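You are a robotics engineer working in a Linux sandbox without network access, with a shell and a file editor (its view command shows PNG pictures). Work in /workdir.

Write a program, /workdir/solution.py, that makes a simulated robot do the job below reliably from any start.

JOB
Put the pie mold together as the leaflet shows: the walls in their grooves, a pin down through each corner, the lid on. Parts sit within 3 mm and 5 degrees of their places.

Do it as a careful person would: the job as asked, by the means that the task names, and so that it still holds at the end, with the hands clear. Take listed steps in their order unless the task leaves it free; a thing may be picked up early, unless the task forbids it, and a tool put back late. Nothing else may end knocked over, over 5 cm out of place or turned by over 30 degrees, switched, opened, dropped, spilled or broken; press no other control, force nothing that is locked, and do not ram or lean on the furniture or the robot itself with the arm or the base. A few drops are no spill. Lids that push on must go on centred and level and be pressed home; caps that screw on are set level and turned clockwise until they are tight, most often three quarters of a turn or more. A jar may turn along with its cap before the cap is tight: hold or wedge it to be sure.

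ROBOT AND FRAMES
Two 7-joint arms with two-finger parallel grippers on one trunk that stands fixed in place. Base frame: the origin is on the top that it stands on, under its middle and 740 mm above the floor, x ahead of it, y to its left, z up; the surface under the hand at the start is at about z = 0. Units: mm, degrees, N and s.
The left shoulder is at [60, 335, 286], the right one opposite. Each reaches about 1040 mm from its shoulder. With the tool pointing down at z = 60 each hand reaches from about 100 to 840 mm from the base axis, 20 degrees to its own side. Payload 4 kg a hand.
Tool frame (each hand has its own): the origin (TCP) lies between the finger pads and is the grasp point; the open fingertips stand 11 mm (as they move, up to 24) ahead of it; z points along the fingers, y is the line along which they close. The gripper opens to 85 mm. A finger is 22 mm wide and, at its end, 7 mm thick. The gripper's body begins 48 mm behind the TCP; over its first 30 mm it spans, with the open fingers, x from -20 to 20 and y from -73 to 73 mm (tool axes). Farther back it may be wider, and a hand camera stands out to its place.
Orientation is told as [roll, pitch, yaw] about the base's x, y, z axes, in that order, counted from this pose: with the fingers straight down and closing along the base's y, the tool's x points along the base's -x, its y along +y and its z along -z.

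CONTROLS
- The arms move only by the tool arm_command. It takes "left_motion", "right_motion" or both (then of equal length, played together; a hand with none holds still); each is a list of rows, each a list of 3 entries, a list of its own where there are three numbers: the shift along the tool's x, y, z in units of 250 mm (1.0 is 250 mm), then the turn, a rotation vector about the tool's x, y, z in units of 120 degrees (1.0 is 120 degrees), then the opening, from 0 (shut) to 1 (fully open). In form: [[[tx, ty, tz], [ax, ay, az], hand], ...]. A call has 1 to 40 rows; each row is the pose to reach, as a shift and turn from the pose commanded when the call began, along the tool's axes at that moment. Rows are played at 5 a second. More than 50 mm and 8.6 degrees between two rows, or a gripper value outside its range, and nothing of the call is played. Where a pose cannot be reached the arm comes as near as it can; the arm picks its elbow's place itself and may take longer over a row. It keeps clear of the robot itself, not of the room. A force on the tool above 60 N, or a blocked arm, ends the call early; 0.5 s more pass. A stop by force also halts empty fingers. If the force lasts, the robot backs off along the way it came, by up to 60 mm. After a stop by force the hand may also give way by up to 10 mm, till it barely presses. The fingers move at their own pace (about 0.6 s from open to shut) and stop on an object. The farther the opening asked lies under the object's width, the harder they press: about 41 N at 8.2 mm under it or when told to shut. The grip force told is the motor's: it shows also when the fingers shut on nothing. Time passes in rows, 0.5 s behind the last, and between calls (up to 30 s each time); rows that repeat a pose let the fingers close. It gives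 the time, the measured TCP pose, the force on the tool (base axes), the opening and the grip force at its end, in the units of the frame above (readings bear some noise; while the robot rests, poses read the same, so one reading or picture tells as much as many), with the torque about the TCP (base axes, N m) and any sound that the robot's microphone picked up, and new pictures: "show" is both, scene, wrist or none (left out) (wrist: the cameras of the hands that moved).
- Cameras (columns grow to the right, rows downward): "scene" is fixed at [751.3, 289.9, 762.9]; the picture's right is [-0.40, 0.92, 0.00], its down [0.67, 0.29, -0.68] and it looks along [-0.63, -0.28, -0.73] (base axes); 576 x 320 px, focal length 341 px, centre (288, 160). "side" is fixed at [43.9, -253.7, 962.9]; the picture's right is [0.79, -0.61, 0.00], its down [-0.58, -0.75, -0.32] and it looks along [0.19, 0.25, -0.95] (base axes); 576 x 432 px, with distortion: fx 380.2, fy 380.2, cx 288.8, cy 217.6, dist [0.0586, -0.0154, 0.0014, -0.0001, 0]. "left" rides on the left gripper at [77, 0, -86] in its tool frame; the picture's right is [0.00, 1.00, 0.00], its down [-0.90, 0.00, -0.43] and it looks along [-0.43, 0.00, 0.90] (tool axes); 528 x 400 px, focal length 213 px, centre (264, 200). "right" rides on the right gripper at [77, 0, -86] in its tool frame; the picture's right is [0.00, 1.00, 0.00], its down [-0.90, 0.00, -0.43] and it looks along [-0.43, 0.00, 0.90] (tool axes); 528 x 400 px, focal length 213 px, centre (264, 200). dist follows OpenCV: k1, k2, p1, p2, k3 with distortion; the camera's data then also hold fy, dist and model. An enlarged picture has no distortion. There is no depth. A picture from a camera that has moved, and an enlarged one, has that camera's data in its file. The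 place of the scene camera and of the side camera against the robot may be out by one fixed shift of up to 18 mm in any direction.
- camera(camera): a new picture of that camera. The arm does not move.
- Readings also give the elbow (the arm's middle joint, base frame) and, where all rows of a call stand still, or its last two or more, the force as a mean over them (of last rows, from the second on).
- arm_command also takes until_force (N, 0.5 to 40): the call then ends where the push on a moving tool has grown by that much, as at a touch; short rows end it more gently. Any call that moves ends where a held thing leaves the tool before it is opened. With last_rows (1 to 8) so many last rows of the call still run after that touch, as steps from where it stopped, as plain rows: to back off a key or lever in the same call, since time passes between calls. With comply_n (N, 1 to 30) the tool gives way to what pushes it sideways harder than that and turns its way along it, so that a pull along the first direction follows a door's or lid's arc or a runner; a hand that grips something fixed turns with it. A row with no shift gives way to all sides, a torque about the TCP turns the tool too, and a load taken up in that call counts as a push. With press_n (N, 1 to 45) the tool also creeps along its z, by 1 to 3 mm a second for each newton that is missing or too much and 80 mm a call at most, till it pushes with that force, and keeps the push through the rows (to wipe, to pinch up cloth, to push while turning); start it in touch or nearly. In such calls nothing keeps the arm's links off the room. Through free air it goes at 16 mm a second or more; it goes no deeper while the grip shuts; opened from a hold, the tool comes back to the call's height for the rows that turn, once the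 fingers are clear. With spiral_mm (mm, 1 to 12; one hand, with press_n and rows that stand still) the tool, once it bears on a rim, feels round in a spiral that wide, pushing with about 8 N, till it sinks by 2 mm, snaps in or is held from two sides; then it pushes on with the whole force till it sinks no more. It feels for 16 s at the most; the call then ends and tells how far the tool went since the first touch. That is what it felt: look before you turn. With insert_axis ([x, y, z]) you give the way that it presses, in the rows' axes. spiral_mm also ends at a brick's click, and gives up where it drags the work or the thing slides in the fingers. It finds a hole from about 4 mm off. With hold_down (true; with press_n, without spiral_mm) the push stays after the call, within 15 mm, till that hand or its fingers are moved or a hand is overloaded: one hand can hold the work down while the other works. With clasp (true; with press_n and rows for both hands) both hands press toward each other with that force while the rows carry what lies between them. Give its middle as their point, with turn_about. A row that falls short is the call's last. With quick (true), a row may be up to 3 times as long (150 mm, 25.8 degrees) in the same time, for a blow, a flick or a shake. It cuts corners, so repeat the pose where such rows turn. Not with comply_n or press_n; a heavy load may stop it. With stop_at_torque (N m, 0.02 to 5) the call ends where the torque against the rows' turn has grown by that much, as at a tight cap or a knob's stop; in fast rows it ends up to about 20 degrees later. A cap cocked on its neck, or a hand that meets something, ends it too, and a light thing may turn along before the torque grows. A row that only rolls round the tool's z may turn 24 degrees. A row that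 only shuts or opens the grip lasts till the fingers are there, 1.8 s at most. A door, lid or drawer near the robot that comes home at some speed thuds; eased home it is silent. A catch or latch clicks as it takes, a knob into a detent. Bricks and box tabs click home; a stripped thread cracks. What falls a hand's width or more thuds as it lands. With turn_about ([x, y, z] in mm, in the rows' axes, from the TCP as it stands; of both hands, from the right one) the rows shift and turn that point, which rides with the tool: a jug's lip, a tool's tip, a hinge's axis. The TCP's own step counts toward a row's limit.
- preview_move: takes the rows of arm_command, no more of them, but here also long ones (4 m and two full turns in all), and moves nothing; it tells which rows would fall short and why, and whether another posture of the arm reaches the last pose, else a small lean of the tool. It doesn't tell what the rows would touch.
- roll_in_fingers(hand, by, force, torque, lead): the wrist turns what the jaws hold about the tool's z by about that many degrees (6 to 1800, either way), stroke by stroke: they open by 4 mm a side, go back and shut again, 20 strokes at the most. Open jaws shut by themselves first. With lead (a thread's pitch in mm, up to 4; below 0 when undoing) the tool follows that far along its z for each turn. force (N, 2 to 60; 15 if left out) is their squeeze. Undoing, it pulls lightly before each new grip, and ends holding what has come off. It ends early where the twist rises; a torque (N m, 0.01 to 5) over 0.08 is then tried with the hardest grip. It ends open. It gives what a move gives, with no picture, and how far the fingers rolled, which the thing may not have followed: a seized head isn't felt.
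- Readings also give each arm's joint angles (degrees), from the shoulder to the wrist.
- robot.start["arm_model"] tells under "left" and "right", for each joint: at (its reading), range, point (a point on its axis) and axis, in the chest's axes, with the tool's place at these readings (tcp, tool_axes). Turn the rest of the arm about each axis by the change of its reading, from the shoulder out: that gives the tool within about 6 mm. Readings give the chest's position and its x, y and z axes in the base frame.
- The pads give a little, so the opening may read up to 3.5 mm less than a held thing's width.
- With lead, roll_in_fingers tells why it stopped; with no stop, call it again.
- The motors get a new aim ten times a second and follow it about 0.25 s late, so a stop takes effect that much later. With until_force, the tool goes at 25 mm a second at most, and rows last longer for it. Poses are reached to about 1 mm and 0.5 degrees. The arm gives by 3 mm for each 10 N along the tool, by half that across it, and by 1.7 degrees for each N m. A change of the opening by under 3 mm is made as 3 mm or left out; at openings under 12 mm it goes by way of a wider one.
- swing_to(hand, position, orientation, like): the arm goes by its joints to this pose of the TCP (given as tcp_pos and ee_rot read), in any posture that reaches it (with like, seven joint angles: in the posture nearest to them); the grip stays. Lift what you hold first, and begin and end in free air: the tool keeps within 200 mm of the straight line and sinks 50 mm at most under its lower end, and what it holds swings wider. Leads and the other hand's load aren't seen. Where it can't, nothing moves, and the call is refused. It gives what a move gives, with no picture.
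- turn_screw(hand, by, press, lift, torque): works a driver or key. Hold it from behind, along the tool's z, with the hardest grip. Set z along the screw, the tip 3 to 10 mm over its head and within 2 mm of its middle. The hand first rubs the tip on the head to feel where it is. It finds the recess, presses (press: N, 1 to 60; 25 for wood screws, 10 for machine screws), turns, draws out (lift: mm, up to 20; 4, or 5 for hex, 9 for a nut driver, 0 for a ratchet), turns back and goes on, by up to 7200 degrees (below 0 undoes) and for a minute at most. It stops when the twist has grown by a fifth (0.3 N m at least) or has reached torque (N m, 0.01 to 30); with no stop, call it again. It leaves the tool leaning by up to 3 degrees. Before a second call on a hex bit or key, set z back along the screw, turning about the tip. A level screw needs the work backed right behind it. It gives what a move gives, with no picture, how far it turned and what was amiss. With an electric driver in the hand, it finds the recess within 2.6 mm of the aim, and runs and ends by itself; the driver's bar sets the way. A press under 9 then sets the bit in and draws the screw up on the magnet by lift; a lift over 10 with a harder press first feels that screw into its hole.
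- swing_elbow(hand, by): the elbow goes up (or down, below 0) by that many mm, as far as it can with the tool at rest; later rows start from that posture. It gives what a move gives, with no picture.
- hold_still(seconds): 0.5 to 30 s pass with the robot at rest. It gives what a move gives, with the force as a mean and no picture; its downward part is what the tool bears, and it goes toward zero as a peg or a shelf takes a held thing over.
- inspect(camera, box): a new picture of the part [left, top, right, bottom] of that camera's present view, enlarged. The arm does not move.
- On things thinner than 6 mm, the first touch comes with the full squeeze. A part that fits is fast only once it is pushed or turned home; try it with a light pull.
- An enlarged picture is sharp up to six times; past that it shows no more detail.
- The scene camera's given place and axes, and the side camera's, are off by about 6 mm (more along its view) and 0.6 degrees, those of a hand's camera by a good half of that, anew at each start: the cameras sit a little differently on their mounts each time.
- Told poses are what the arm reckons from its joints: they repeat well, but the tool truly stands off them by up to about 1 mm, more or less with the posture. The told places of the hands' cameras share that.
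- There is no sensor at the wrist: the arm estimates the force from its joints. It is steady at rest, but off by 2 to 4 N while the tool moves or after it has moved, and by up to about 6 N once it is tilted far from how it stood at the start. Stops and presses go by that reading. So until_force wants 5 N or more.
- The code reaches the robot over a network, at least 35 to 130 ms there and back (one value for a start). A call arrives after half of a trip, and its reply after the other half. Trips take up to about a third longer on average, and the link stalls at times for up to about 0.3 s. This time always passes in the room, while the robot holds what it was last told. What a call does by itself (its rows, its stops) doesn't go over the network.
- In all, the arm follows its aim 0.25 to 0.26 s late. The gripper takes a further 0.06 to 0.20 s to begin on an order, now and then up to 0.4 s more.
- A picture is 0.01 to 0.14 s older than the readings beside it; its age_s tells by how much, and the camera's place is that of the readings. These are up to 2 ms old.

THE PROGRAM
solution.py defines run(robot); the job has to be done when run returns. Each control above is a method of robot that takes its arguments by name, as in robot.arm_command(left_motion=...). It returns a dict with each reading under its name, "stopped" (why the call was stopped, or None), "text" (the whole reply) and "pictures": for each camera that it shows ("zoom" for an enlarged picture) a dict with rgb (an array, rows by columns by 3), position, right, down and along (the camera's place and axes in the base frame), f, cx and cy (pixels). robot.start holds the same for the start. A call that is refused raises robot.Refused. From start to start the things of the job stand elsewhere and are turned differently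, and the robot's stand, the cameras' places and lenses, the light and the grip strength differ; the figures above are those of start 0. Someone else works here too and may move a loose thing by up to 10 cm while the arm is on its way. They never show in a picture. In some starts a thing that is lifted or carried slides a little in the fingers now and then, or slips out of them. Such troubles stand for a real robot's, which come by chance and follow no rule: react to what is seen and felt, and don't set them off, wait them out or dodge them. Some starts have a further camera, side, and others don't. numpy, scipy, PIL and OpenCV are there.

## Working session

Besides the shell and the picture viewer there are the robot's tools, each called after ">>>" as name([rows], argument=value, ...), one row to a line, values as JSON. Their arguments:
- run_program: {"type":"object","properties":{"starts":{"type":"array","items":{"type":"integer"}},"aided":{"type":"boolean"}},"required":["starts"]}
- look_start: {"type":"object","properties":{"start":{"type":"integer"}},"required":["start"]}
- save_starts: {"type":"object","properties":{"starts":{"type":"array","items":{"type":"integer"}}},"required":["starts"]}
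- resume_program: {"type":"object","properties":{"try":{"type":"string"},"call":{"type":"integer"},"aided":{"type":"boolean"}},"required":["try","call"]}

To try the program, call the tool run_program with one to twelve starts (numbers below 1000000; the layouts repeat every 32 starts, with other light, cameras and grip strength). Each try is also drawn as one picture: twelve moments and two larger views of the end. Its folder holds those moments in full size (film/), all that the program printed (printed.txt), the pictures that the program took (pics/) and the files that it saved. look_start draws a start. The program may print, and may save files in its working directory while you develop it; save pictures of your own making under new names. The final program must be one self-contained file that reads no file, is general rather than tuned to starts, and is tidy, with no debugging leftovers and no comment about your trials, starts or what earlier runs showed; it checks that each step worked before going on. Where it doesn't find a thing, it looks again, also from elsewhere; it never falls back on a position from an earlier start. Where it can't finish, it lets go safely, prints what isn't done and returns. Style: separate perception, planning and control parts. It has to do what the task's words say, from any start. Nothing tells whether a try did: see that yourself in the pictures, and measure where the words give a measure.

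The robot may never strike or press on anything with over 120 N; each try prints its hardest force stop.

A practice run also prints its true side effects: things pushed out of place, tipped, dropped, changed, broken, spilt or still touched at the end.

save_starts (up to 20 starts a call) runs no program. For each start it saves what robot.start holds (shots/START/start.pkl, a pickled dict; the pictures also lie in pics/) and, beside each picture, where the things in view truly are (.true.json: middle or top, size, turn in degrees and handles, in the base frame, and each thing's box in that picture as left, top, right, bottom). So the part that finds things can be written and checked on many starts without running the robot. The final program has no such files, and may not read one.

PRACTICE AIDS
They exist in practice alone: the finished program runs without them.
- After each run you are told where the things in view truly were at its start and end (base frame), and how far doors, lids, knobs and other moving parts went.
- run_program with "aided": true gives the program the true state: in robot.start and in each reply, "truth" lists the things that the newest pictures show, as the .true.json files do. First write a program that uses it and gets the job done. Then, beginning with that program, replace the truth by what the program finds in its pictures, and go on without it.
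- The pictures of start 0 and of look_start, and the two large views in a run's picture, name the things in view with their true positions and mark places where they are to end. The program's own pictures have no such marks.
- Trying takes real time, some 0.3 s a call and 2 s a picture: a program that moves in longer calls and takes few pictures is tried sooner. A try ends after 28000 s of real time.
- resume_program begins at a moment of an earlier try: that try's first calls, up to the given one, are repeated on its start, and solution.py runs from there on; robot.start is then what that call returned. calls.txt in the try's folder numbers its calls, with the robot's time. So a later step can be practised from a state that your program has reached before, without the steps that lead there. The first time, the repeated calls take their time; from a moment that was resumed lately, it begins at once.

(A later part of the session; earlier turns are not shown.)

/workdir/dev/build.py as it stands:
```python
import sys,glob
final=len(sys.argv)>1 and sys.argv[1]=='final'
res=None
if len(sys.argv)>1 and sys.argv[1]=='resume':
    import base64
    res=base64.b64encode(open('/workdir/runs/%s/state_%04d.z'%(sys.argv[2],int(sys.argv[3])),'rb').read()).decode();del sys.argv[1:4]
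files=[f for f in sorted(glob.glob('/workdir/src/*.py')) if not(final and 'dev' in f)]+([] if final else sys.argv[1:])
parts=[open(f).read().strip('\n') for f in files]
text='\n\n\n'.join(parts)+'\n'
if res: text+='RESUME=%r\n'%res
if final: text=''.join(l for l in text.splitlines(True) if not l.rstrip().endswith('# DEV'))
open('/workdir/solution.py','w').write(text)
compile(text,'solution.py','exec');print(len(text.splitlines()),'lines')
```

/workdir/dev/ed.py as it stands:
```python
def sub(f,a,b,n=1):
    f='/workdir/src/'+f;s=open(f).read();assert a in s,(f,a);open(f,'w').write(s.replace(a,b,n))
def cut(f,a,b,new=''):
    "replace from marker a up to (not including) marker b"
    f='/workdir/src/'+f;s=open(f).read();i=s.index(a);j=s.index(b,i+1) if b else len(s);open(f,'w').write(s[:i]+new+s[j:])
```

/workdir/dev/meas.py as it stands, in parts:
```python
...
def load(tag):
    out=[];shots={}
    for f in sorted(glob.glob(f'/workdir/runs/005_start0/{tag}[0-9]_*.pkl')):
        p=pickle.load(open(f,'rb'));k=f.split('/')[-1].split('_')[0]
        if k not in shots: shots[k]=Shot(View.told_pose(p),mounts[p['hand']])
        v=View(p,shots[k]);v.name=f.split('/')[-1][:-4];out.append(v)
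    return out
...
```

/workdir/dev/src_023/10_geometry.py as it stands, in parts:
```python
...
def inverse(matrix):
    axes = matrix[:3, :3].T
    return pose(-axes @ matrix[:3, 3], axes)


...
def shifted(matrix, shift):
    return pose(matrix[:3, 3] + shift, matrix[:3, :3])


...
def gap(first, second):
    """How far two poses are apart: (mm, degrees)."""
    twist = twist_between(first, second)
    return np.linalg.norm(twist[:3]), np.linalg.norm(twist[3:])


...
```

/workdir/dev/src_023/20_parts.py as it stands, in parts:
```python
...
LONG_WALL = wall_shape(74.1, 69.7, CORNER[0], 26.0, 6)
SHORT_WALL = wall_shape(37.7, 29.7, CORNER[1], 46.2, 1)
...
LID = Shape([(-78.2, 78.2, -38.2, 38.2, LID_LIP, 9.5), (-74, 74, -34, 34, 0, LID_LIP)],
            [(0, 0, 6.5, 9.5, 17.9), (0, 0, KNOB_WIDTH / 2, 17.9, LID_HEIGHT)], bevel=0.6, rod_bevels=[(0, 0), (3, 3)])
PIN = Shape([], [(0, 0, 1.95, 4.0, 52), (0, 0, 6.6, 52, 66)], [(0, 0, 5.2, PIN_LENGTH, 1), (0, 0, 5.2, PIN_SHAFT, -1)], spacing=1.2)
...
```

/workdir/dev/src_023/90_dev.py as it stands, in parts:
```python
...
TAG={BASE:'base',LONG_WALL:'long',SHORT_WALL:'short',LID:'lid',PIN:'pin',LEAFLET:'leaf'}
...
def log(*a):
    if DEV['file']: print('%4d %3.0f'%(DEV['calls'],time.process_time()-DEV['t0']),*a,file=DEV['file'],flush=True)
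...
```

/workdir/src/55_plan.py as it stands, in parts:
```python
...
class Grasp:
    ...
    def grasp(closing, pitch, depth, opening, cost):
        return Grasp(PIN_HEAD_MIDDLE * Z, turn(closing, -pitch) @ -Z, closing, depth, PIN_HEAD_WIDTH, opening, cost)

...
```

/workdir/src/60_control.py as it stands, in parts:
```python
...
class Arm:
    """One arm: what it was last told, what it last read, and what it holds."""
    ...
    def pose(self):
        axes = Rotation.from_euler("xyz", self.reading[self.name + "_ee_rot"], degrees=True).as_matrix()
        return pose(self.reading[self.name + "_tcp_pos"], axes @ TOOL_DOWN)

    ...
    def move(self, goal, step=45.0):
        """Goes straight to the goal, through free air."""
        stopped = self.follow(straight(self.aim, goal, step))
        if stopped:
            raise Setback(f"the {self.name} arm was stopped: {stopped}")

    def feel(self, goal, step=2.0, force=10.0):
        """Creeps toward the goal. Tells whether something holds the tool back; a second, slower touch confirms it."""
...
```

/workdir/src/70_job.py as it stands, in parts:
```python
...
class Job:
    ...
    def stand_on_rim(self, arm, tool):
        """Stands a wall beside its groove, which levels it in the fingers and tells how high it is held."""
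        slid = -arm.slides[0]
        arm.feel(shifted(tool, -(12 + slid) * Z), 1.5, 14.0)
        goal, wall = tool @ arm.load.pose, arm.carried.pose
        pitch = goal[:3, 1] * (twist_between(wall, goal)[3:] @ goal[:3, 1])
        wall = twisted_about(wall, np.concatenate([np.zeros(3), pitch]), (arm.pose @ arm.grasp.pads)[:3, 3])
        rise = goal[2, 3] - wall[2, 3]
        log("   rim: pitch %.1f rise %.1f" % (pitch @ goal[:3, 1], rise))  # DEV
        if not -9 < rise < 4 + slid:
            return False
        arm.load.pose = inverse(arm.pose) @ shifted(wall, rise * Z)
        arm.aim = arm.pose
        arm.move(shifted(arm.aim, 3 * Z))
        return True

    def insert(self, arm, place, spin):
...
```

```bash
cd /workdir && cp -r src dev/src_025 && cat > /tmp/e.py <<'E'
exec(open('/workdir/dev/ed.py').read())
sub('70_job.py',"arm.feel(shifted(tool, -(12 + slid) * Z), 1.5, 14.0)","arm.feel(shifted(tool, -(12 + slid) * Z), 1.5, 9.0)")
sub('70_job.py',"""        if not -9 < rise < 4 + slid:
            return False
        arm.load.pose = inverse(arm.pose) @ shifted(wall, rise * Z)
        arm.aim = arm.pose
        arm.move(shifted(arm.aim, 3 * Z))
        return True
""","""        if rise < -9:
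            return False
        arm.load.pose = inverse(arm.pose) @ shifted(wall, rise * Z)
        arm.aim = arm.pose
        arm.move(shifted(arm.aim, 3 * Z))
        return rise < 4 + slid
""")
E
python /tmp/e.py
cat > dev/x_drop.py <<'E'
DROP_P={LONG_WALL:0.35,SHORT_WALL:0.35,PIN:0.45,LID:0.6}
DROP=dict(rng=None,n=0,left=None,salt=1,most=5,far=0.5)
_grip=Job.grip
def _grip2(self,arm,part,grasp):
    _grip(self,arm,part,grasp)
    if DROP['rng'] is None: DROP['rng']=np.random.default_rng([DROP['salt'],int(abs(self.robot.start['pictures']['left']['rgb'].astype(int).sum()))])
    r=DROP['rng'];DROP['left']=None
    if DROP['n']<DROP['most'] and r.random()<DROP_P[part.shape]:
        DROP['left']=r.uniform(25,150) if r.random()>DROP['far'] else r.uniform(150,400)
Job.grip=_grip2
_follow=Arm.follow
def _follow2(self,path,touching=False,**options):
    if self.load and DROP['left'] is not None and not touching and path:
        pts=np.array([p[:3,3] for p in [self.aim,*path]]);cum=np.cumsum(np.linalg.norm(np.diff(pts,axis=0),axis=1))
        k=int(np.searchsorted(cum,DROP['left']))
        if k<len(path) and k<36 and gap(self.aim,path[min(k+2,len(path)-1)])[1]<170:
            rows=self.rows((path+[path[-1]]*3)[:k+3])
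            for row in rows[k:]: row[2]=min(1.0,(self.grasp.width+12)/85)
            self.reading=self.robot.arm_command(**{self.name+'_motion':rows},show='none')
            self.aim=self.pose;DROP['left']=None;DROP['n']+=1
            log('DROP',TAG[self.load.shape],self.name,self.pose[:3,3])
            print('DROP',TAG[self.load.shape],self.pose[:3,3].round())
            _follow(self,[self.aim]*4,True)
            return 'the held thing left the tool'
        DROP['left']-=cum[-1]
    return _follow(self,path,touching,**options)
Arm.follow=_follow2
E
python dev/build.py dev/x_drop.py && python dev/lint.py
```

```text
2284 lines
undefined set()
unused ['run', 'persistent_id', 'persistent_load']
attrs {'__dict__', 'STOREY', 'CELL'}
```

>>> run_program(starts=[64,65,66,67,68,69,70,71,74,76,78,79], aided=true)

```text
start 64: the program ran to its end; ended at 1785 s after 1165 calls; force stops 0; side effects: none; picture: runs/026_start64/film.png
truly, at the start (base frame, mm): pie mold base middle [257.0, 92.0, 4.0], turned -104.0 degrees; long mold wall middle [295.0, 304.0, 41.0], turned 0.0 degrees; short mold wall middle [264.0, -289.0, 33.0], turned 20.0 degrees; long mold wall middle [298.0, 438.0, 33.0], turned -173.0 degrees; short mold wall middle [131.0, -201.0, 33.0], turned 62.0 degrees; corner pin middle [226.0, 241.0, 42.0], turned -90.0 degrees; corner pin middle [291.0, 241.0, 42.0], turned -90.0 degrees; corner pin middle [211.0, -79.0, 42.0], turned -90.0 degrees; corner pin middle [276.0, -79.0, 42.0], turned -90.0 degrees; pie mold lid middle [357.0, -155.0, 24.0], turned -90.0 degrees; leaflet middle [540.0, -57.0, 133.0], turned -87.0 degrees; mold parts board middle [295.0, -150.0, 17.0], turned -90.0 degrees; mold parts board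 middle [295.0, 310.0, 17.0], turned -90.0 degrees
truly, at the end (base frame, mm): pie mold base middle [257.0, 92.0, 4.0], turned -104.0 degrees; long mold wall middle [218.0, 101.0, 37.0], turned -104.0 degrees; short mold wall middle [390.0, 30.0, 33.0], turned -90.0 degrees; long mold wall middle [296.0, 82.0, 37.0], turned 76.0 degrees; short mold wall middle [290.0, -169.0, 41.0], turned 90.0 degrees; corner pin middle [226.0, 241.0, 42.0], turned -90.0 degrees; corner pin middle [291.0, 241.0, 42.0], turned -90.0 degrees; corner pin middle [211.0, -81.0, 42.0], turned -90.0 degrees; corner pin middle [276.0, -79.0, 42.0], turned -90.0 degrees; pie mold lid middle [357.0, -155.0, 24.0], turned -90.0 degrees; mold parts board middle [295.0, -150.0, 17.0], turned -90.0 degrees; leaflet middle [540.0, -57.0, 133.0], turned -87.0 degrees; mold parts board middle [295.0, 310.0, 17.0], turned -90.0 degrees
DROP long [296. 298. 170.]
setback: the left arm was stopped: the held thing left the tool
DROP short [204.  -3. 170.]
setback: the left arm was stopped: the held thing left the tool
DROP short [223.  45. 170.]
setback: the right arm was stopped: the held thing left the tool
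a long wall does not sit in its place
a long wall does not sit in its place
a short wall does not sit in its place
DROP long [277.  75. 168.]
setback: the right arm was stopped: the held thing left the tool
DROP long [ 166. -130.  170.]
setback: the left arm was stopped: the held thing left the tool
not in place: short wall, short wall, corner pin, corner pin, corner pin, corner pin, lid

start 65: the program ran to its end; ended at 2469 s after 1594 calls; force stops 0; side effects: none; picture: runs/026_start65/film.png
truly, at the start (base frame, mm): pie mold base middle [186.0, 136.0, 4.0], turned -76.0 degrees; long mold wall middle [311.0, 279.0, 41.0], turned -111.0 degrees; short mold wall middle [226.0, -236.0, 33.0], turned -10.0 degrees; long mold wall middle [311.0, 471.0, 33.0], turned -8.0 degrees; short mold wall middle [87.0, -198.0, 33.0], turned 60.0 degrees; corner pin middle [176.0, 290.0, 42.0], turned -90.0 degrees; corner pin middle [241.0, 291.0, 42.0], turned -90.0 degrees; corner pin middle [161.0, -29.0, 42.0], turned -90.0 degrees; corner pin middle [226.0, -29.0, 42.0], turned -90.0 degrees; pie mold lid middle [302.0, -77.0, 24.0], turned -80.0 degrees; leaflet middle [492.0, 76.0, 133.0], turned -83.0 degrees; mold parts board middle [245.0, -100.0, 17.0], turned -90.0 degrees; mold parts board middle [245.0, 360.0, 17.0], turned -90.0 degrees; chocolate cookie middle [794.0, 179.0, 119.0], turned -96.0 degrees
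truly, at the end (base frame, mm): pie mold base middle [186.0, 136.0, 4.0], turned -76.0 degrees; long mold wall middle [146.0, 126.0, 37.0], turned -76.0 degrees; short mold wall middle [205.0, 58.0, 37.0], turned 14.0 degrees; long mold wall middle [225.0, 146.0, 37.0], turned 104.0 degrees; short mold wall middle [322.0, 236.0, 13.0], turned -120.0 degrees; corner pin middle [176.0, 290.0, 42.0], turned -90.0 degrees; corner pin middle [241.0, 291.0, 42.0], turned -90.0 degrees; corner pin middle [162.0, -27.0, 42.0], turned -90.0 degrees; corner pin middle [226.0, -26.0, 42.0], turned -93.0 degrees; pie mold lid middle [302.0, -76.0, 24.0], turned -81.0 degrees; mold parts board middle [245.0, -98.0, 17.0], turned -90.0 degrees; leaflet middle [492.0, 76.0, 133.0], turned -84.0 degrees; mold parts board middle [245.0, 360.0, 17.0], turned -90.0 degrees
DROP long [278. 396. 171.]
setback: the left arm was stopped: the held thing left the tool
DROP short [213.   7. 170.]
setback: the left arm was stopped: the held thing left the tool
DROP short [196.  16. 169.]
setback: the left arm was stopped: the held thing left the tool
DROP short [226.  36. 172.]
setback: the right arm was stopped: the held thing left the tool
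DROP short [214. -69.  67.]
setback: the left arm was stopped: the held thing left the tool
setback: no short wall is in reach
setback: no short wall is in reach
setback: no short wall is in reach
setback: no short wall is in reach
setback: no short wall is in reach
setback: a short wall is not where it seemed
setback: no short wall is in reach
setback: no short wall is in reach
setback: no short wall is in reach
setback: no short wall is in reach
not in place: short wall, corner pin, corner pin, corner pin, corner pin, lid

start 66: the program ran to its end; ended at 2320 s after 1583 calls; force stops 0; side effects: none; picture: runs/026_start66/film.png
truly, at the start (base frame, mm): pie mold base middle [269.0, 94.0, 4.0], turned -105.0 degrees; long mold wall middle [295.0, 304.0, 41.0], turned 0.0 degrees; short mold wall middle [252.0, -292.0, 7.0], turned 14.0 degrees; long mold wall middle [325.0, 440.0, 38.0], turned 119.0 degrees; short mold wall middle [80.0, -183.0, 33.0], turned -16.0 degrees; corner pin middle [226.0, 240.0, 42.0], turned -90.0 degrees; corner pin middle [291.0, 241.0, 42.0], turned -90.0 degrees; corner pin middle [211.0, -79.0, 42.0], turned -90.0 degrees; corner pin middle [276.0, -79.0, 42.0], turned -90.0 degrees; pie mold lid middle [357.0, -155.0, 24.0], turned -90.0 degrees; leaflet middle [537.0, -28.0, 133.0], turned -92.0 degrees; mold parts board middle [295.0, 310.0, 17.0], turned -90.0 degrees; mold parts board middle [295.0, -150.0, 17.0], turned -90.0 degrees; sweet bun middle [857.0, 109.0, 286.0]; chocolate cookie middle [844.0, 129.0, 119.0], turned -96.0 degrees
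truly, at the end (base frame, mm): pie mold base middle [269.0, 94.0, 4.0], turned -105.0 degrees; long mold wall middle [229.0, 104.0, 37.0], turned -105.0 degrees; short mold wall middle [291.0, 172.0, 38.0], turned 165.0 degrees; long mold wall middle [310.0, 83.0, 37.0], turned 74.0 degrees; short mold wall middle [248.0, 15.0, 37.0], turned -14.0 degrees; corner pin middle [249.0, 187.0, 57.0], turned -118.0 degrees; corner pin middle [337.0, 163.0, 53.0], turned -89.0 degrees; corner pin middle [204.0, 22.0, 54.0], turned -72.0 degrees; corner pin middle [291.0, 0.0, 54.0], turned -79.0 degrees; pie mold lid middle [269.0, 95.0, 59.0], turned -104.0 degrees; mold parts board middle [296.0, -151.0, 17.0], turned -90.0 degrees; leaflet middle [537.0, -28.0, 133.0], turned -92.0 degrees
DROP short [ 261. -249.  128.]
setback: the left arm was stopped: the held thing left the tool
DROP short [ 272. -214.  129.]
setback: the left arm was stopped: the held thing left the tool
DROP lid [ 344. -120.  146.]
setback: the right arm was stopped: the held thing left the tool
DROP lid [270.  94. 149.]
setback: the left arm was stopped: the held thing left the tool
setback: a lid is not where it seemed
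setback: a lid is not where it seemed
setback: no lid is in reach
setback: the fingers missed a lid
setback: no lid is in reach
setback: no lid is in reach
setback: a lid has moved
setback: the fingers missed a lid
not in place: lid

start 67: the program ran to its end; ended at 1266 s after 863 calls; force stops 0; side effects: none; picture: runs/026_start67/film.png
truly, at the start (base frame, mm): pie mold base middle [265.0, 80.0, 4.0], turned -90.0 degrees; long mold wall middle [388.0, 247.0, 41.0], turned 91.0 degrees; short mold wall middle [79.0, -156.0, 33.0], turned -46.0 degrees; long mold wall middle [290.0, 444.0, 33.0], turned 176.0 degrees; short mold wall middle [173.0, -280.0, 33.0], turned -12.0 degrees; corner pin middle [226.0, 241.0, 42.0], turned -90.0 degrees; corner pin middle [291.0, 241.0, 42.0], turned -90.0 degrees; corner pin middle [211.0, -79.0, 42.0], turned -90.0 degrees; corner pin middle [276.0, -79.0, 42.0], turned -90.0 degrees; pie mold lid middle [335.0, -14.0, 22.0], turned -176.0 degrees; leaflet middle [545.0, 112.0, 133.0], turned -89.0 degrees; mold parts board middle [295.0, -150.0, 17.0], turned -90.0 degrees; mold parts board middle [295.0, 310.0, 17.0], turned -90.0 degrees; sweet bun middle [857.0, 109.0, 286.0]
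truly, at the end (base frame, mm): pie mold base middle [265.0, 80.0, 4.0], turned -90.0 degrees; long mold wall middle [305.0, 80.0, 37.0], turned 90.0 degrees; short mold wall middle [79.0, -156.0, 33.0], turned -46.0 degrees; long mold wall middle [224.0, 81.0, 37.0], turned -90.0 degrees; short mold wall middle [173.0, -280.0, 33.0], turned -12.0 degrees; corner pin middle [226.0, 241.0, 42.0], turned -90.0 degrees; corner pin middle [291.0, 241.0, 42.0], turned -90.0 degrees; corner pin middle [211.0, -79.0, 42.0], turned -90.0 degrees; corner pin middle [276.0, -79.0, 42.0], turned -90.0 degrees; pie mold lid middle [130.0, 88.0, 16.0], turned 90.0 degrees; mold parts board middle [295.0, 310.0, 17.0], turned -90.0 degrees; leaflet middle [545.0, 112.0, 133.0], turned -89.0 degrees
setback: the left arm finds no route
setback: the left arm finds no route
setback: the left arm finds no route
setback: the left arm finds no route
setback: the left arm finds no route
setback: the left arm finds no route
setback: the left arm finds no route
setback: the left arm finds no route
setback: the left arm finds no route
setback: the left arm finds no route
not in place: short wall, short wall, corner pin, corner pin, corner pin, corner pin, lid

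start 68: the program ran to its end; ended at 1480 s after 946 calls; force stops 0; side effects: none; picture: runs/026_start68/film.png
truly, at the start (base frame, mm): pie mold base middle [267.0, 91.0, 4.0], turned -112.0 degrees; long mold wall middle [265.0, 333.0, 41.0], turned -3.0 degrees; short mold wall middle [127.0, -229.0, 33.0], turned 142.0 degrees; long mold wall middle [268.0, 398.0, 41.0], turned -3.0 degrees; short mold wall middle [347.0, -280.0, 33.0], turned 178.0 degrees; corner pin middle [193.0, 273.0, 42.0], turned -93.0 degrees; corner pin middle [257.0, 270.0, 42.0], turned -93.0 degrees; corner pin middle [211.0, -79.0, 42.0], turned -90.0 degrees; corner pin middle [276.0, -79.0, 42.0], turned -90.0 degrees; pie mold lid middle [357.0, -155.0, 24.0], turned -90.0 degrees; leaflet middle [531.0, -6.0, 133.0], turned -87.0 degrees; mold parts board middle [295.0, -150.0, 17.0], turned -90.0 degrees; mold parts board middle [265.0, 339.0, 17.0], turned -93.0 degrees
truly, at the end (base frame, mm): pie mold base middle [267.0, 91.0, 4.0], turned -112.0 degrees; long mold wall middle [229.0, 106.0, 37.0], turned -112.0 degrees; short mold wall middle [131.0, -130.0, 7.0], turned -90.0 degrees; long mold wall middle [305.0, 76.0, 37.0], turned 68.0 degrees; short mold wall middle [298.0, 165.0, 37.0], turned 158.0 degrees; corner pin middle [193.0, 273.0, 42.0], turned -93.0 degrees; corner pin middle [257.0, 270.0, 42.0], turned -93.0 degrees; corner pin middle [211.0, -79.0, 42.0], turned -90.0 degrees; corner pin middle [267.0, -27.0, 12.0], turned -12.0 degrees; pie mold lid middle [357.0, -155.0, 24.0], turned -90.0 degrees; mold parts board middle [295.0, -150.0, 17.0], turned -90.0 degrees; leaflet middle [531.0, -6.0, 133.0],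 turned -87.0 degrees
DROP pin [276.  -4. 196.]
setback: the left arm was stopped: the held thing left the tool
a short wall does not sit in its place
setback: a short wall slipped out of the fingers
DROP short [153.  -6. 168.]
setback: the left arm was stopped: the held thing left the tool
DROP short [340. -13. 214.]
setback: the left arm was stopped: the held thing left the tool
not in place: short wall, corner pin, corner pin, corner pin, corner pin, lid

start 69: the program ran to its end; ended at 2246 s after 1512 calls; force stops 0; side effects: none; picture: runs/026_start69/film.png
truly, at the start (base frame, mm): pie mold base middle [205.0, 121.0, 4.0], turned -101.0 degrees; long mold wall middle [292.0, 222.0, 33.0], turned -6.0 degrees; short mold wall middle [72.0, -162.0, 33.0], turned -156.0 degrees; long mold wall middle [235.0, 511.0, 12.0], turned -24.0 degrees; short mold wall middle [272.0, -237.0, 33.0], turned 6.0 degrees; corner pin middle [176.0, 290.0, 42.0], turned -90.0 degrees; corner pin middle [241.0, 291.0, 42.0], turned -90.0 degrees; corner pin middle [161.0, -29.0, 42.0], turned -90.0 degrees; corner pin middle [226.0, -29.0, 42.0], turned -90.0 degrees; pie mold lid middle [307.0, -105.0, 24.0], turned -90.0 degrees; leaflet middle [495.0, 130.0, 133.0], turned -90.0 degrees; mold parts board middle [245.0, -100.0, 17.0], turned -90.0 degrees; sweet bun middle [807.0, 159.0, 286.0]; mold parts board middle [245.0, 360.0, 17.0], turned -90.0 degrees; chocolate cookie middle [794.0, 179.0, 119.0], turned -96.0 degrees; chip cookie middle [807.0, 0.0, 119.0], turned -83.0 degrees
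truly, at the end (base frame, mm): pie mold base middle [205.0, 121.0, 4.0], turned -101.0 degrees; long mold wall middle [244.0, 112.0, 37.0], turned 79.0 degrees; short mold wall middle [220.0, 200.0, 37.0], turned 168.0 degrees; long mold wall middle [165.0, 129.0, 37.0], turned -101.0 degrees; short mold wall middle [189.0, 40.0, 37.0], turned -11.0 degrees; corner pin middle [145.0, 45.0, 54.0], turned -61.0 degrees; corner pin middle [265.0, 194.0, 54.0], turned -41.0 degrees; corner pin middle [159.0, -29.0, 42.0], turned -96.0 degrees; corner pin middle [231.0, 28.0, 54.0], turned -68.0 degrees; pie mold lid middle [204.0, 119.0, 79.0], turned -101.0 degrees; mold parts board middle [245.0, 360.0, 17.0], turned -90.0 degrees; leaflet middle [495.0, 130.0, 133.0], turned -90.0 degrees; mold parts board middle [245.0, -100.0, 17.0], turned -90.0 degrees
DROP short [ 260. -195.  170.]
setback: the left arm was stopped: the held thing left the tool
DROP pin [194.  37. 181.]
setback: the left arm was stopped: the held thing left the tool
DROP lid [206. 119. 150.]
setback: the right arm was stopped: the held thing left the tool
setback: a lid is not where it seemed
setback: no lid is in reach
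setback: no lid is in reach
setback: no lid is in reach
setback: no lid is in reach
setback: no lid is in reach
setback: no lid is in reach
setback: no lid is in reach
setback: a lid is not where it seemed
not in place: lid

start 70: the program ran to its end; ended at 1782 s after 1200 calls; force stops 0; side effects: none; picture: runs/026_start70/film.png
truly, at the start (base frame, mm): pie mold base middle [264.0, 76.0, 4.0], turned -99.0 degrees; long mold wall middle [267.0, 277.0, 41.0], turned -176.0 degrees; short mold wall middle [246.0, -156.0, 41.0], turned 0.0 degrees; long mold wall middle [339.0, 443.0, 33.0], turned -170.0 degrees; short mold wall middle [141.0, -222.0, 33.0], turned 137.0 degrees; corner pin middle [226.0, 240.0, 42.0], turned -90.0 degrees; corner pin middle [291.0, 241.0, 42.0], turned -90.0 degrees; corner pin middle [212.0, -79.0, 42.0], turned -90.0 degrees; corner pin middle [277.0, -79.0, 42.0], turned -90.0 degrees; pie mold lid middle [358.0, -156.0, 24.0], turned -90.0 degrees; leaflet middle [540.0, 38.0, 133.0], turned -87.0 degrees; mold parts board middle [296.0, -150.0, 17.0], turned -90.0 degrees; mold parts board middle [295.0, 310.0, 17.0], turned -90.0 degrees; sweet bun middle [857.0, 109.0, 286.0]; chocolate cookie middle [844.0, 129.0, 119.0], turned -96.0 degrees; sweet bun middle [872.0, -17.0, 284.0]
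truly, at the end (base frame, mm): pie mold base middle [264.0, 76.0, 4.0], turned -99.0 degrees; long mold wall middle [194.0, 86.0, 10.0], turned -99.0 degrees; short mold wall middle [171.0, -68.0, 22.0], turned -28.0 degrees; long mold wall middle [129.0, 91.0, 33.0], turned 90.0 degrees; short mold wall middle [411.0, 30.0, 33.0], turned 91.0 degrees; corner pin middle [222.0, 235.0, 42.0], turned -92.0 degrees; corner pin middle [287.0, 235.0, 42.0], turned -96.0 degrees; corner pin middle [212.0, -79.0, 42.0], turned -89.0 degrees; corner pin middle [277.0, -79.0, 42.0], turned -90.0 degrees; pie mold lid middle [358.0, -156.0, 24.0], turned -90.0 degrees; mold parts board middle [294.0, 306.0, 17.0], turned -91.0 degrees; mold parts board middle [296.0, -150.0, 17.0], turned -90.0 degrees; leaflet middle [540.0, 38.0, 133.0], turned -87.0 degrees
DROP short [254.  98. 170.]
setback: the left arm was stopped: the held thing left the tool
a long wall does not sit in its place
a long wall does not sit in its place
DROP short [307.  66. 194.]
setback: the right arm was stopped: the held thing left the tool
a long wall does not sit in its place
a long wall does not sit in its place
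setback: a short wall slipped out of the fingers
a long wall does not sit in its place
a long wall does not sit in its place
DROP short [ 131. -104.  124.]
setback: the left arm was stopped: the held thing left the tool
a long wall does not sit in its place
a long wall does not sit in its place
a long wall does not sit in its place
a long wall does not sit in its place
a short wall does not sit in its place
setback: a part of the mold has gone from its place
DROP short [156. -70. 170.]
setback: the left arm was stopped: the held thing left the tool
DROP long [324.  21. 141.]
setback: the left arm was stopped: the held thing left the tool
not in place: long wall, long wall, short wall, short wall, corner pin, corner pin, corner pin, corner pin, lid

start 71: the program ran to its end; ended at 1713 s after 1126 calls; force stops 0; side effects: none; picture: runs/026_start71/film.png
truly, at the start (base frame, mm): pie mold base middle [236.0, 80.0, 4.0], turned -106.0 degrees; long mold wall middle [330.0, 184.0, 33.0], turned 4.0 degrees; short mold wall middle [180.0, -251.0, 33.0], turned -51.0 degrees; long mold wall middle [258.0, 468.0, 10.0], turned -170.0 degrees; short mold wall middle [270.0, -281.0, 37.0], turned 109.0 degrees; corner pin middle [226.0, 240.0, 42.0], turned -90.0 degrees; corner pin middle [291.0, 241.0, 42.0], turned -90.0 degrees; corner pin middle [211.0, -79.0, 42.0], turned -90.0 degrees; corner pin middle [276.0, -79.0, 42.0], turned -90.0 degrees; pie mold lid middle [371.0, -182.0, 24.0], turned 109.0 degrees; leaflet middle [545.0, 80.0, 133.0], turned -90.0 degrees; mold parts board middle [295.0, 310.0, 17.0], turned -90.0 degrees; mold parts board middle [295.0, -150.0, 17.0], turned -90.0 degrees; sweet bun middle [857.0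, 109.0, 286.0]; chocolate cookie middle [844.0, 129.0, 119.0], turned -96.0 degrees; cherry cookie middle [850.0, 39.0, 119.0], turned -78.0 degrees
truly, at the end (base frame, mm): pie mold base middle [236.0, 80.0, 4.0], turned -106.0 degrees; long mold wall middle [274.0, 69.0, 37.0], turned 74.0 degrees; short mold wall middle [213.0, 2.0, 37.0], turned -16.0 degrees; long mold wall middle [196.0, 92.0, 37.0], turned -106.0 degrees; short mold wall middle [257.0, 158.0, 37.0], turned 165.0 degrees; corner pin middle [215.0, 174.0, 54.0], turned -106.0 degrees; corner pin middle [301.0, 150.0, 54.0], turned -99.0 degrees; corner pin middle [169.0, 10.0, 54.0], turned 74.0 degrees; corner pin middle [255.0, -14.0, 54.0], turned -75.0 degrees; pie mold lid middle [233.0, 80.0, 79.0], turned -105.0 degrees; mold parts board middle [295.0, 310.0, 17.0], turned -90.0 degrees; leaflet middle [545.0, 80.0, 133.0], turned -90.0 degrees; mold parts board middle [295.0, -150.0, 17.0], turned -90.0 degrees
DROP long [346. 180. 170.]
setback: the left arm was stopped: the held thing left the tool
DROP long [300. 475. 235.]
setback: a long wall slipped out of the fingers
DROP long [300. 486. 235.]
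setback: a long wall slipped out of the fingers
DROP long [303. 486. 324.]
setback: a long wall slipped out of the fingers
DROP pin [299. 213. 182.]
setback: the left arm was stopped: the held thing left the tool
the pie mold is together

start 74: the program ran to its end; ended at 2150 s after 1474 calls; force stops 0; side effects: none; picture: runs/026_start74/film.png
truly, at the start (base frame, mm): pie mold base middle [253.0, 79.0, 4.0], turned -58.0 degrees; long mold wall middle [295.0, 304.0, 41.0], turned 0.0 degrees; short mold wall middle [203.0, -170.0, 41.0], turned -171.0 degrees; long mold wall middle [321.0, 343.0, 41.0], turned 177.0 degrees; short mold wall middle [256.0, -292.0, 33.0], turned 11.0 degrees; corner pin middle [226.0, 240.0, 42.0], turned -90.0 degrees; corner pin middle [291.0, 241.0, 42.0], turned -90.0 degrees; corner pin middle [210.0, -79.0, 42.0], turned -90.0 degrees; corner pin middle [276.0, -79.0, 42.0], turned -90.0 degrees; pie mold lid middle [357.0, -155.0, 24.0], turned -90.0 degrees; leaflet middle [540.0, 49.0, 133.0], turned -93.0 degrees; mold parts board middle [295.0, -150.0, 17.0], turned -90.0 degrees; mold parts board middle [295.0, 310.0, 17.0], turned -90.0 degrees
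truly, at the end (base frame, mm): pie mold base middle [254.0, 79.0, 4.0], turned -58.0 degrees; long mold wall middle [288.0, 101.0, 37.0], turned 122.0 degrees; short mold wall middle [210.0, 148.0, 37.0], turned -148.0 degrees; long mold wall middle [218.0, 57.0, 37.0], turned -58.0 degrees; short mold wall middle [296.0, 10.0, 37.0], turned 33.0 degrees; corner pin middle [170.0, 127.0, 54.0], turned -73.0 degrees; corner pin middle [245.0, 175.0, 54.0], turned -87.0 degrees; corner pin middle [261.0, -17.0, 54.0], turned -70.0 degrees; corner pin middle [336.0, 31.0, 54.0], turned -88.0 degrees; pie mold lid middle [254.0, 80.0, 79.0], turned -58.0 degrees; leaflet middle [540.0, 49.0, 133.0], turned -93.0 degrees; mold parts board middle [295.0, -150.0, 17.0], turned -90.0 degrees; mold parts board middle [295.0, 310.0, 17.0], turned -90.0 degrees
DROP long [238. 169. 170.]
setback: the right arm was stopped: the held thing left the tool
DROP long [285.  85. 182.]
setback: the left arm was stopped: the held thing left the tool
setback: the right arm was stopped: stopped in row 6 (right hand): the held thing left the tool; the commanded pose is now the measured one
setback: the left arm was stopped: stopped in row 4 (left hand): the held thing left the tool; the commanded pose is now the measured one
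DROP long [337. 116. 138.]
setback: the left arm was stopped: the held thing left the tool
DROP long [308.   8. 193.]
setback: the left arm was stopped: the held thing left the tool
DROP long [323.   5. 139.]
setback: the left arm was stopped: the held thing left the tool
setback: the left arm was stopped: stopped in row 1 (left hand): the held thing left the tool; the commanded pose is now the measured one
setback: the left arm was stopped: stopped in row 1 (left hand): the held thing left the tool; the commanded pose is now the measured one
the pie mold is together

start 76: the program ran to its end; ended at 1929 s after 1293 calls; force stops 0; side effects: none; picture: runs/026_start76/film.png
truly, at the start (base frame, mm): pie mold base middle [248.0, 96.0, 4.0], turned -87.0 degrees; long mold wall middle [295.0, 304.0, 41.0], turned 0.0 degrees; short mold wall middle [245.0, -156.0, 41.0], turned 0.0 degrees; long mold wall middle [340.0, 466.0, 8.0], turned -19.0 degrees; short mold wall middle [130.0, -155.0, 33.0], turned -79.0 degrees; corner pin middle [226.0, 241.0, 42.0], turned -90.0 degrees; corner pin middle [291.0, 241.0, 42.0], turned -90.0 degrees; corner pin middle [211.0, -79.0, 42.0], turned -90.0 degrees; corner pin middle [276.0, -79.0, 42.0], turned -90.0 degrees; pie mold lid middle [357.0, -155.0, 24.0], turned -90.0 degrees; leaflet middle [528.0, 80.0, 133.0], turned -89.0 degrees; mold parts board middle [295.0, -150.0, 17.0], turned -90.0 degrees; mold parts board middle [295.0, 310.0, 17.0], turned -90.0 degrees; sweet bun middle [857.0, 109.0, 286.0]; chocolate cookie middle [844.0, 129.0, 119.0], turned -96.0 degrees; cherry cookie middle [850.0, 40.0, 119.0], turned -78.0 degrees
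truly, at the end (base frame, mm): pie mold base middle [248.0, 96.0, 4.0], turned -87.0 degrees; long mold wall middle [288.0, 98.0, 37.0], turned 92.0 degrees; short mold wall middle [251.0, 15.0, 37.0], turned 2.0 degrees; long mold wall middle [207.0, 94.0, 37.0], turned -88.0 degrees; short mold wall middle [245.0, 177.0, 37.0], turned -178.0 degrees; corner pin middle [200.0, 180.0, 54.0], turned -88.0 degrees; corner pin middle [289.0, 183.0, 54.0], turned -91.0 degrees; corner pin middle [206.0, 10.0, 54.0], turned -87.0 degrees; corner pin middle [295.0, 12.0, 54.0], turned -89.0 degrees; pie mold lid middle [248.0, 97.0, 79.0], turned -87.0 degrees; mold parts board middle [295.0, -150.0, 17.0], turned -90.0 degrees; leaflet middle [528.0, 80.0, 133.0], turned -89.0 degrees; mold parts board middle [295.0, 311.0, 17.0], turned -89.0 degrees
DROP long [283. 273. 170.]
setback: the right arm was stopped: the held thing left the tool
setback: a long wall is not where it seemed
setback: a long wall is not where it seemed
setback: a long wall is not where it seemed
setback: a long wall is not where it seemed
setback: a long wall is not where it seemed
setback: the right arm was stopped: stopped in row 5 (right hand): the held thing left the tool; the commanded pose is now the measured one
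DROP short [ 141. -132.  169.]
setback: the left arm was stopped: the held thing left the tool
the pie mold is together

start 78: the program ran to its end; ended at 1324 s after 932 calls; force stops 0; side effects: none; picture: runs/026_start78/film.png
truly, at the start (base frame, mm): pie mold base middle [192.0, 123.0, 4.0], turned -105.0 degrees; long mold wall middle [321.0, 259.0, 41.0], turned 83.0 degrees; short mold wall middle [231.0, -159.0, 41.0], turned -80.0 degrees; long mold wall middle [342.0, 452.0, 33.0], turned -27.0 degrees; short mold wall middle [141.0, -151.0, 41.0], turned 1.0 degrees; corner pin middle [167.0, 297.0, 42.0], turned -97.0 degrees; corner pin middle [231.0, 290.0, 42.0], turned -97.0 degrees; corner pin middle [161.0, -29.0, 42.0], turned -90.0 degrees; corner pin middle [226.0, -29.0, 42.0], turned -90.0 degrees; pie mold lid middle [307.0, -105.0, 24.0], turned -90.0 degrees; leaflet middle [495.0, 121.0, 133.0], turned -96.0 degrees; mold parts board middle [245.0, -100.0, 17.0], turned -90.0 degrees; mold parts board middle [244.0, 358.0, 17.0], turned -97.0 degrees; chocolate cookie middle [794.0, 179.0, 119.0], turned -96.0 degrees; cherry cookie middle [800.0, 90.0, 119.0], turned -78.0 degrees
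truly, at the end (base frame, mm): pie mold base middle [192.0, 123.0, 4.0], turned -105.0 degrees; long mold wall middle [232.0, 113.0, 37.0], turned 76.0 degrees; short mold wall middle [212.0, 202.0, 37.0], turned 165.0 degrees; long mold wall middle [152.0, 133.0, 37.0], turned -105.0 degrees; short mold wall middle [171.0, 44.0, 37.0], turned -14.0 degrees; corner pin middle [128.0, 52.0, 54.0], turned -81.0 degrees; corner pin middle [256.0, 194.0, 54.0], turned -111.0 degrees; corner pin middle [170.0, 217.0, 54.0], turned -135.0 degrees; corner pin middle [214.0, 30.0, 54.0], turned -75.0 degrees; pie mold lid middle [191.0, 123.0, 79.0], turned -105.0 degrees; mold parts board middle [245.0, -100.0, 17.0], turned -90.0 degrees; leaflet middle [495.0, 121.0, 133.0], turned -96.0 degrees; mold parts board middle [244.0, 358.0, 17.0], turned -96.0 degrees
DROP long [295. 360. 173.]
setback: the left arm was stopped: the held thing left the tool
DROP short [233. -95. 171.]
setback: the right arm was stopped: the held thing left the tool
DROP lid [225.  56. 146.]
setback: the right arm was stopped: the held thing left the tool
the pie mold is together

start 79: the program ran to its end; ended at 2379 s after 1672 calls; force stops 0; side effects: none; picture: runs/026_start79/film.png
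truly, at the start (base frame, mm): pie mold base middle [212.0, 137.0, 4.0], turned -83.0 degrees; long mold wall middle [245.0, 354.0, 41.0], turned 0.0 degrees; short mold wall middle [221.0, -242.0, 33.0], turned 26.0 degrees; long mold wall middle [245.0, 419.0, 41.0], turned 0.0 degrees; short mold wall middle [75.0, -238.0, 33.0], turned 24.0 degrees; corner pin middle [176.0, 291.0, 42.0], turned -90.0 degrees; corner pin middle [241.0, 291.0, 42.0], turned -90.0 degrees; corner pin middle [161.0, -29.0, 42.0], turned -90.0 degrees; corner pin middle [226.0, -29.0, 42.0], turned -90.0 degrees; pie mold lid middle [307.0, -105.0, 24.0], turned -90.0 degrees; leaflet middle [466.0, 33.0, 133.0], turned -89.0 degrees; mold parts board middle [245.0, 360.0, 17.0], turned -90.0 degrees; mold parts board middle [245.0, -100.0, 17.0], turned -90.0 degrees; chip cookie middle [807.0, 0.0, 119.0], turned -83.0 degrees; sweet bun middle [822.0, 33.0, 284.0]; sweet bun middle [807.0, 159.0, 286.0]
truly, at the end (base frame, mm): pie mold base middle [212.0, 137.0, 4.0], turned -83.0 degrees; long mold wall middle [171.0, 131.0, 37.0], turned -83.0 degrees; short mold wall middle [223.0, 55.0, 37.0], turned 8.0 degrees; long mold wall middle [255.0, 142.0, 37.0], turned 97.0 degrees; short mold wall middle [204.0, 217.0, 38.0], turned -174.0 degrees; corner pin middle [175.0, 302.0, 42.0], turned -73.0 degrees; corner pin middle [269.0, 57.0, 54.0], turned -54.0 degrees; corner pin middle [179.0, 46.0, 54.0], turned -72.0 degrees; corner pin middle [249.0, 226.0, 53.0], turned -159.0 degrees; pie mold lid middle [213.0, 128.0, 63.0], turned -82.0 degrees; leaflet middle [466.0, 33.0, 133.0], turned -89.0 degrees; mold parts board middle [245.0, 371.0, 17.0], turned -90.0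 degrees; mold parts board middle [245.0, -100.0, 17.0], turned -90.0 degrees
setback: a long wall slipped out of the fingers
DROP pin [269.  56. 199.]
setback: the right arm was stopped: the held thing left the tool
DROP pin [174. 273. 181.]
setback: the right arm was stopped: the held thing left the tool
DROP lid [253.  33. 146.]
setback: the left arm was stopped: the held thing left the tool
DROP lid [212. 135. 151.]
setback: the left arm was stopped: the held thing left the tool
setback: a lid is not where it seemed
setback: a lid is not where it seemed
setback: a lid is not where it seemed
setback: no lid is in reach
setback: no lid is in reach
setback: no lid is in reach
setback: no lid is in reach
setback: no lid is in reach
setback: no lid is in reach
not in place: lid
```

```bash
cd /workdir; grep -n -B14 -A6 -m1 "SETBACK" runs/026_start67/log.txt | sed -E 's/ +/ /g' | cut -c1-260; dev/L 67 | grep -E "fit|set down|SETB" | head
```

```text
101- 205 70 mold 0.63 base 0.00 [264.6 81.3 4.2] yaw=90.0 lean=0.3 <[-0.4 1.3 0.2] 0 t0>
102- 205 70 snap 14 sight
103- 205 70 rel [ 0.42 -0.86 6.33 -0.16 -0.01 0.19]
104- 210 70 feel False [0.2 0.2 2.1] [ 1.2 -1.2 5.3]
105- 210 70 left -1.4
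106- 218 70 travel left 40 [260. 147. 180.] [ 51. 0. -5. 136. 21. 36. 107.] 
107- 223 71 travel left 29 [269. 16. 180.] [ 64. 26. 23. 103. -22. 66. -31.] 
108- 225 71 snap 15 inspect
109- 225 72 sits long 0.59 [304.1 81.3 35. ] yaw=-90.0 lean=0.5 <[-0.9 1.3 -2. ] -0 t0> [-0. 0.] -0.3
110- 225 72 sits long 0.65 [223. 81.3 35.9] yaw=90.0 lean=0.4 <[-1. 0.3 -1.1] 0 t0> [0.1 0.2] 0.1
111- 225 73 fit short 0.64 [ 78.2 -155.5 34.5] yaw=133.9 lean=1.2 <[-0.8 0.5 1.5] -0 t0> left 2.0
112- 227 73 travel left 7 [ 69. -72. 189.] [ 89. 22. 16. 105. -24. 60. -61.] 
113- 230 74 preview left hand would fall short: row 15, 16, 17, 18, 19 (row 15: the arm would meet the robot's body; short by 4.0 mm and 1.0 degrees; no clear posture reaches the last pose from here; it does with the too [ 89. 22. 16. 105. -24. 60. -61.] [ -65
114- 231 74 preview left hand would fall short: row 15, 16, 17, 18, 19 (row 15: the arm would meet the robot's body; short by 4.0 mm and 1.0 degrees; no clear posture reaches the last pose from here; it does with the too [ 89. 22. 16. 105. -24. 60. -61.] [ -65
115: 233 76 SETBACK the left arm finds no route
116- 237 76 travel right 4 [ 228. -265. 344.] [ 23. -19. 1. 114. 0. 84. 98.] 
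117- 243 76 travel right 7 [256. -47. 344.] [ 38. 5. -19. 94. 2. 80. 93.] 
118- 249 76 travel right 8 [466. -54. 327.] [ 22. 26. -6. 72. -12. 84. 95.] 
119- 255 76 travel right 7 [ 466. -274. 327.] [ -3. 19. -2. 82. -12. 87. 123.] 
120- 263 76 travel left 6 [465. 173. 326.] [ 17. 20. 9. 80. -17. 86. 114.] 
121- 269 76 travel left 12 [403. 445. 342.] [ 3. 7. 25. 93. -3. 80. 82.] 
61 fit lid 0.63 [334.8 -14.2 21.] yaw=4.2 lean=4.9 <[-0.2 -0.2 -1.] 0 t5> left 16.1
81 set down at [130. 90. 0.] -90.00000000000003
92 fit long 0.56 [387. 246.7 40.9] yaw=-88.7 lean=0.4 <[-1. -0.3 -0.1] 0 t0> left 1.2
158 fit long 0.54 [289.1 443.4 32.9] yaw=-3.7 lean=0.2 <[-0.9 -0.6 -0.1] 0 t0> left 4.3
225 fit short 0.64 [78.2 -155.5 34.5] yaw=133.9 lean=1.2 <[-0.8 0.5 1.5] -0 t0> left 2.0
233 SETBACK the left arm finds no route
295 fit short 0.63 [78.2 -155.9 34.2] yaw=134.1 lean=0.9 <[-0.8 0.1 1.2] 0 t0> left 2.1
303 SETBACK the left arm finds no route
365 fit short 0.64 [78.1 -155.9 33.8] yaw=134.2 lean=0.8 <[-0.9 0.1 0.8] 0 t0> left 2.1
373 SETBACK the left arm finds no route
```

```bash
cd /workdir && W=200 dev/L 71 1060 | grep -v sits | tail -32;  W=200 dev/L 71 1060 | grep sits | tail -9
```

```text
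1061 fit lid 0.64 [371. -182.4 23.3] yaw=109.4 lean=0.1 <[0. -0.4 -0.7] 0 t0> right 1.8
1070 refresh lid 0.71 [371. -182.5 23.7] yaw=109.1 lean=0.2 <[0. -0.5 -0.3] 0 t0>
1075 hover lid 0.70 [370.3 -182.6 22.5] yaw=109.2 lean=0.2 <[-0.7 -0.6 -1.5] 0 t0>
1075 final lid 0.72 [370.7 -182.6 23.5] yaw=109.1 lean=0.4 <[-0.3 -0.6 -0.5] 0 t0>
1081 feel False [0.5 -0.1 0.2] [0.9 -0.3 1.]
1083 grip right 23.9 [1. -0.5 1.1]
1090 load lid 0.64 [234.3 81. 127.5] yaw=-105.9 lean=0.6 <[0.3 -0. -0.5] 0 t1> [-0.7 0. 0.6 0.1 0.1 0.1]
1090 mold 0.68 base 0.00 [235.4 79.5 5.8] yaw=-105.9 lean=0.6 <[-0.6 -0.5 1.8] 0 t0>
1090 rel [-1.42 -0.14 46.73 0.03 -0.22 -0.03]
1095 feel False [-0. -0.3 0.2] [1. -0.3 -0.5]
1098 load lid 0.60 [234.2 79.2 109.1] yaw=-105.9 lean=0.7 <[1.2 -0.8 -0.9] 0 t1> [-0.7 0. 0.7 0.1 0.1 0.1]
1098 mold 0.70 base 0.00 [235.5 79.8 5.4] yaw=-105.8 lean=0.7 <[-0.5 -0.2 1.4] 0 t0>
1098 rel [0.6 0.09 28.71 -0.28 0.52 -0.04]
1103 feel False [0.6 0. 0.1] [1.8 -0.4 -1.2]
1106 load lid 0.64 [234.9 80.3 95.9] yaw=-105.6 lean=0.9 <[0.9 0.3 -1.1] -1 t1> [-0.5 0. 0.6 0. 0.1 0.1]
1106 mold 0.70 base 0.00 [235.8 80.1 5.4] yaw=-105.9 lean=0.8 <[-0.2 0.1 1.4] 0 t0>
1106 rel [-0.28 0.31 15.49 -0.03 0.16 0.33]
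1111 feel False [-0.7 0.1 1.] [0.9 0.5 1.3]
1111 left -2.5
1125 sits long 0.54 [196.3 92.2 36.6] yaw=73.9 lean=1.8 <[0.3 0.2 -0.4] -0 t1> [0. 0.6] 0.5
1125 sits long 0.55 [274.1 69.7 36.8] yaw=-106.1 lean=1.0 <[0.1 0.7 -0.2] -0 t0> [-0.3 0.3] -0.9
1125 sits short 0.52 [257.6 158.2 38.] yaw=-16.0 lean=1.0 <[0.6 0.2 1.] -1 t0> [0.1 0.2] 0.1
1125 sits short 0.49 [212.6 3.1 39.] yaw=164.0 lean=0.7 <[-0.4 1.1 2.] 0 t2> [-0.6 0.1] 1.7
1125 sits pin 0.70 [300.8 149.4 55.1] yaw=-15.9 lean=1.8 <[-0.2 -0.6 1.1] 0 t0> [0. -0.] -0.6
1125 sits pin 0.70 [253.8 -12.7 55.2] yaw=14.0 lean=1.0 <[-1.2 1.3 1.2] 0 t2> [-0.7 -0.1] -0.9
1125 sits pin 0.69 [169.1 11.3 54.9] yaw=164.0 lean=0.8 <[0.1 1.3 0.9] 0 t2> [-0.3 -0.5] 0.4
1125 sits pin 0.69 [215.4 173.3 53.5] yaw=-16.0 lean=1.2 <[0.4 -0.7 -0.5] 0 t0> [-0.3 -0.5] -0.6
1125 sits lid 0.70 [233.5 80.9 79.1] yaw=-105.8 lean=0.7 <[0.5 0.9 0.1] -1 t0> [-1.1 0.1] 0.4
```

```bash
cd /workdir && cat > /tmp/v.py <<'E'
import cv2,numpy as np,sys
ims=[]
for s in sys.argv[1:]:
    im=cv2.imread(f'/workdir/runs/026_start{s}/film.png');ims.append(im[600:1000,690:1230])
while len(ims)%3: ims.append(ims[0]*0)
cv2.imwrite('/workdir/dev/m.png',np.vstack([np.hstack(ims[i:i+3]) for i in range(0,len(ims),3)]))
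E
python /tmp/v.py 66 69 79 65 68 70; for s in 66 79 65; do ls runs/026_start$s/*.pkl | tail -6; done
```

```text
runs/026_start66/095_refresh.pkl
runs/026_start66/096_hover.pkl
runs/026_start66/097_inspect.pkl
runs/026_start66/098_survey.pkl
runs/026_start66/099_refresh.pkl
runs/026_start66/100_hover.pkl
runs/026_start79/091_inspect.pkl
runs/026_start79/092_inspect.pkl
runs/026_start79/093_survey.pkl
runs/026_start79/094_inspect.pkl
runs/026_start79/095_inspect.pkl
runs/026_start79/096_survey.pkl
runs/026_start65/068_inspect.pkl
runs/026_start65/069_inspect.pkl
runs/026_start65/070_survey.pkl
runs/026_start65/071_inspect.pkl
runs/026_start65/072_inspect.pkl
runs/026_start65/073_survey.pkl
```

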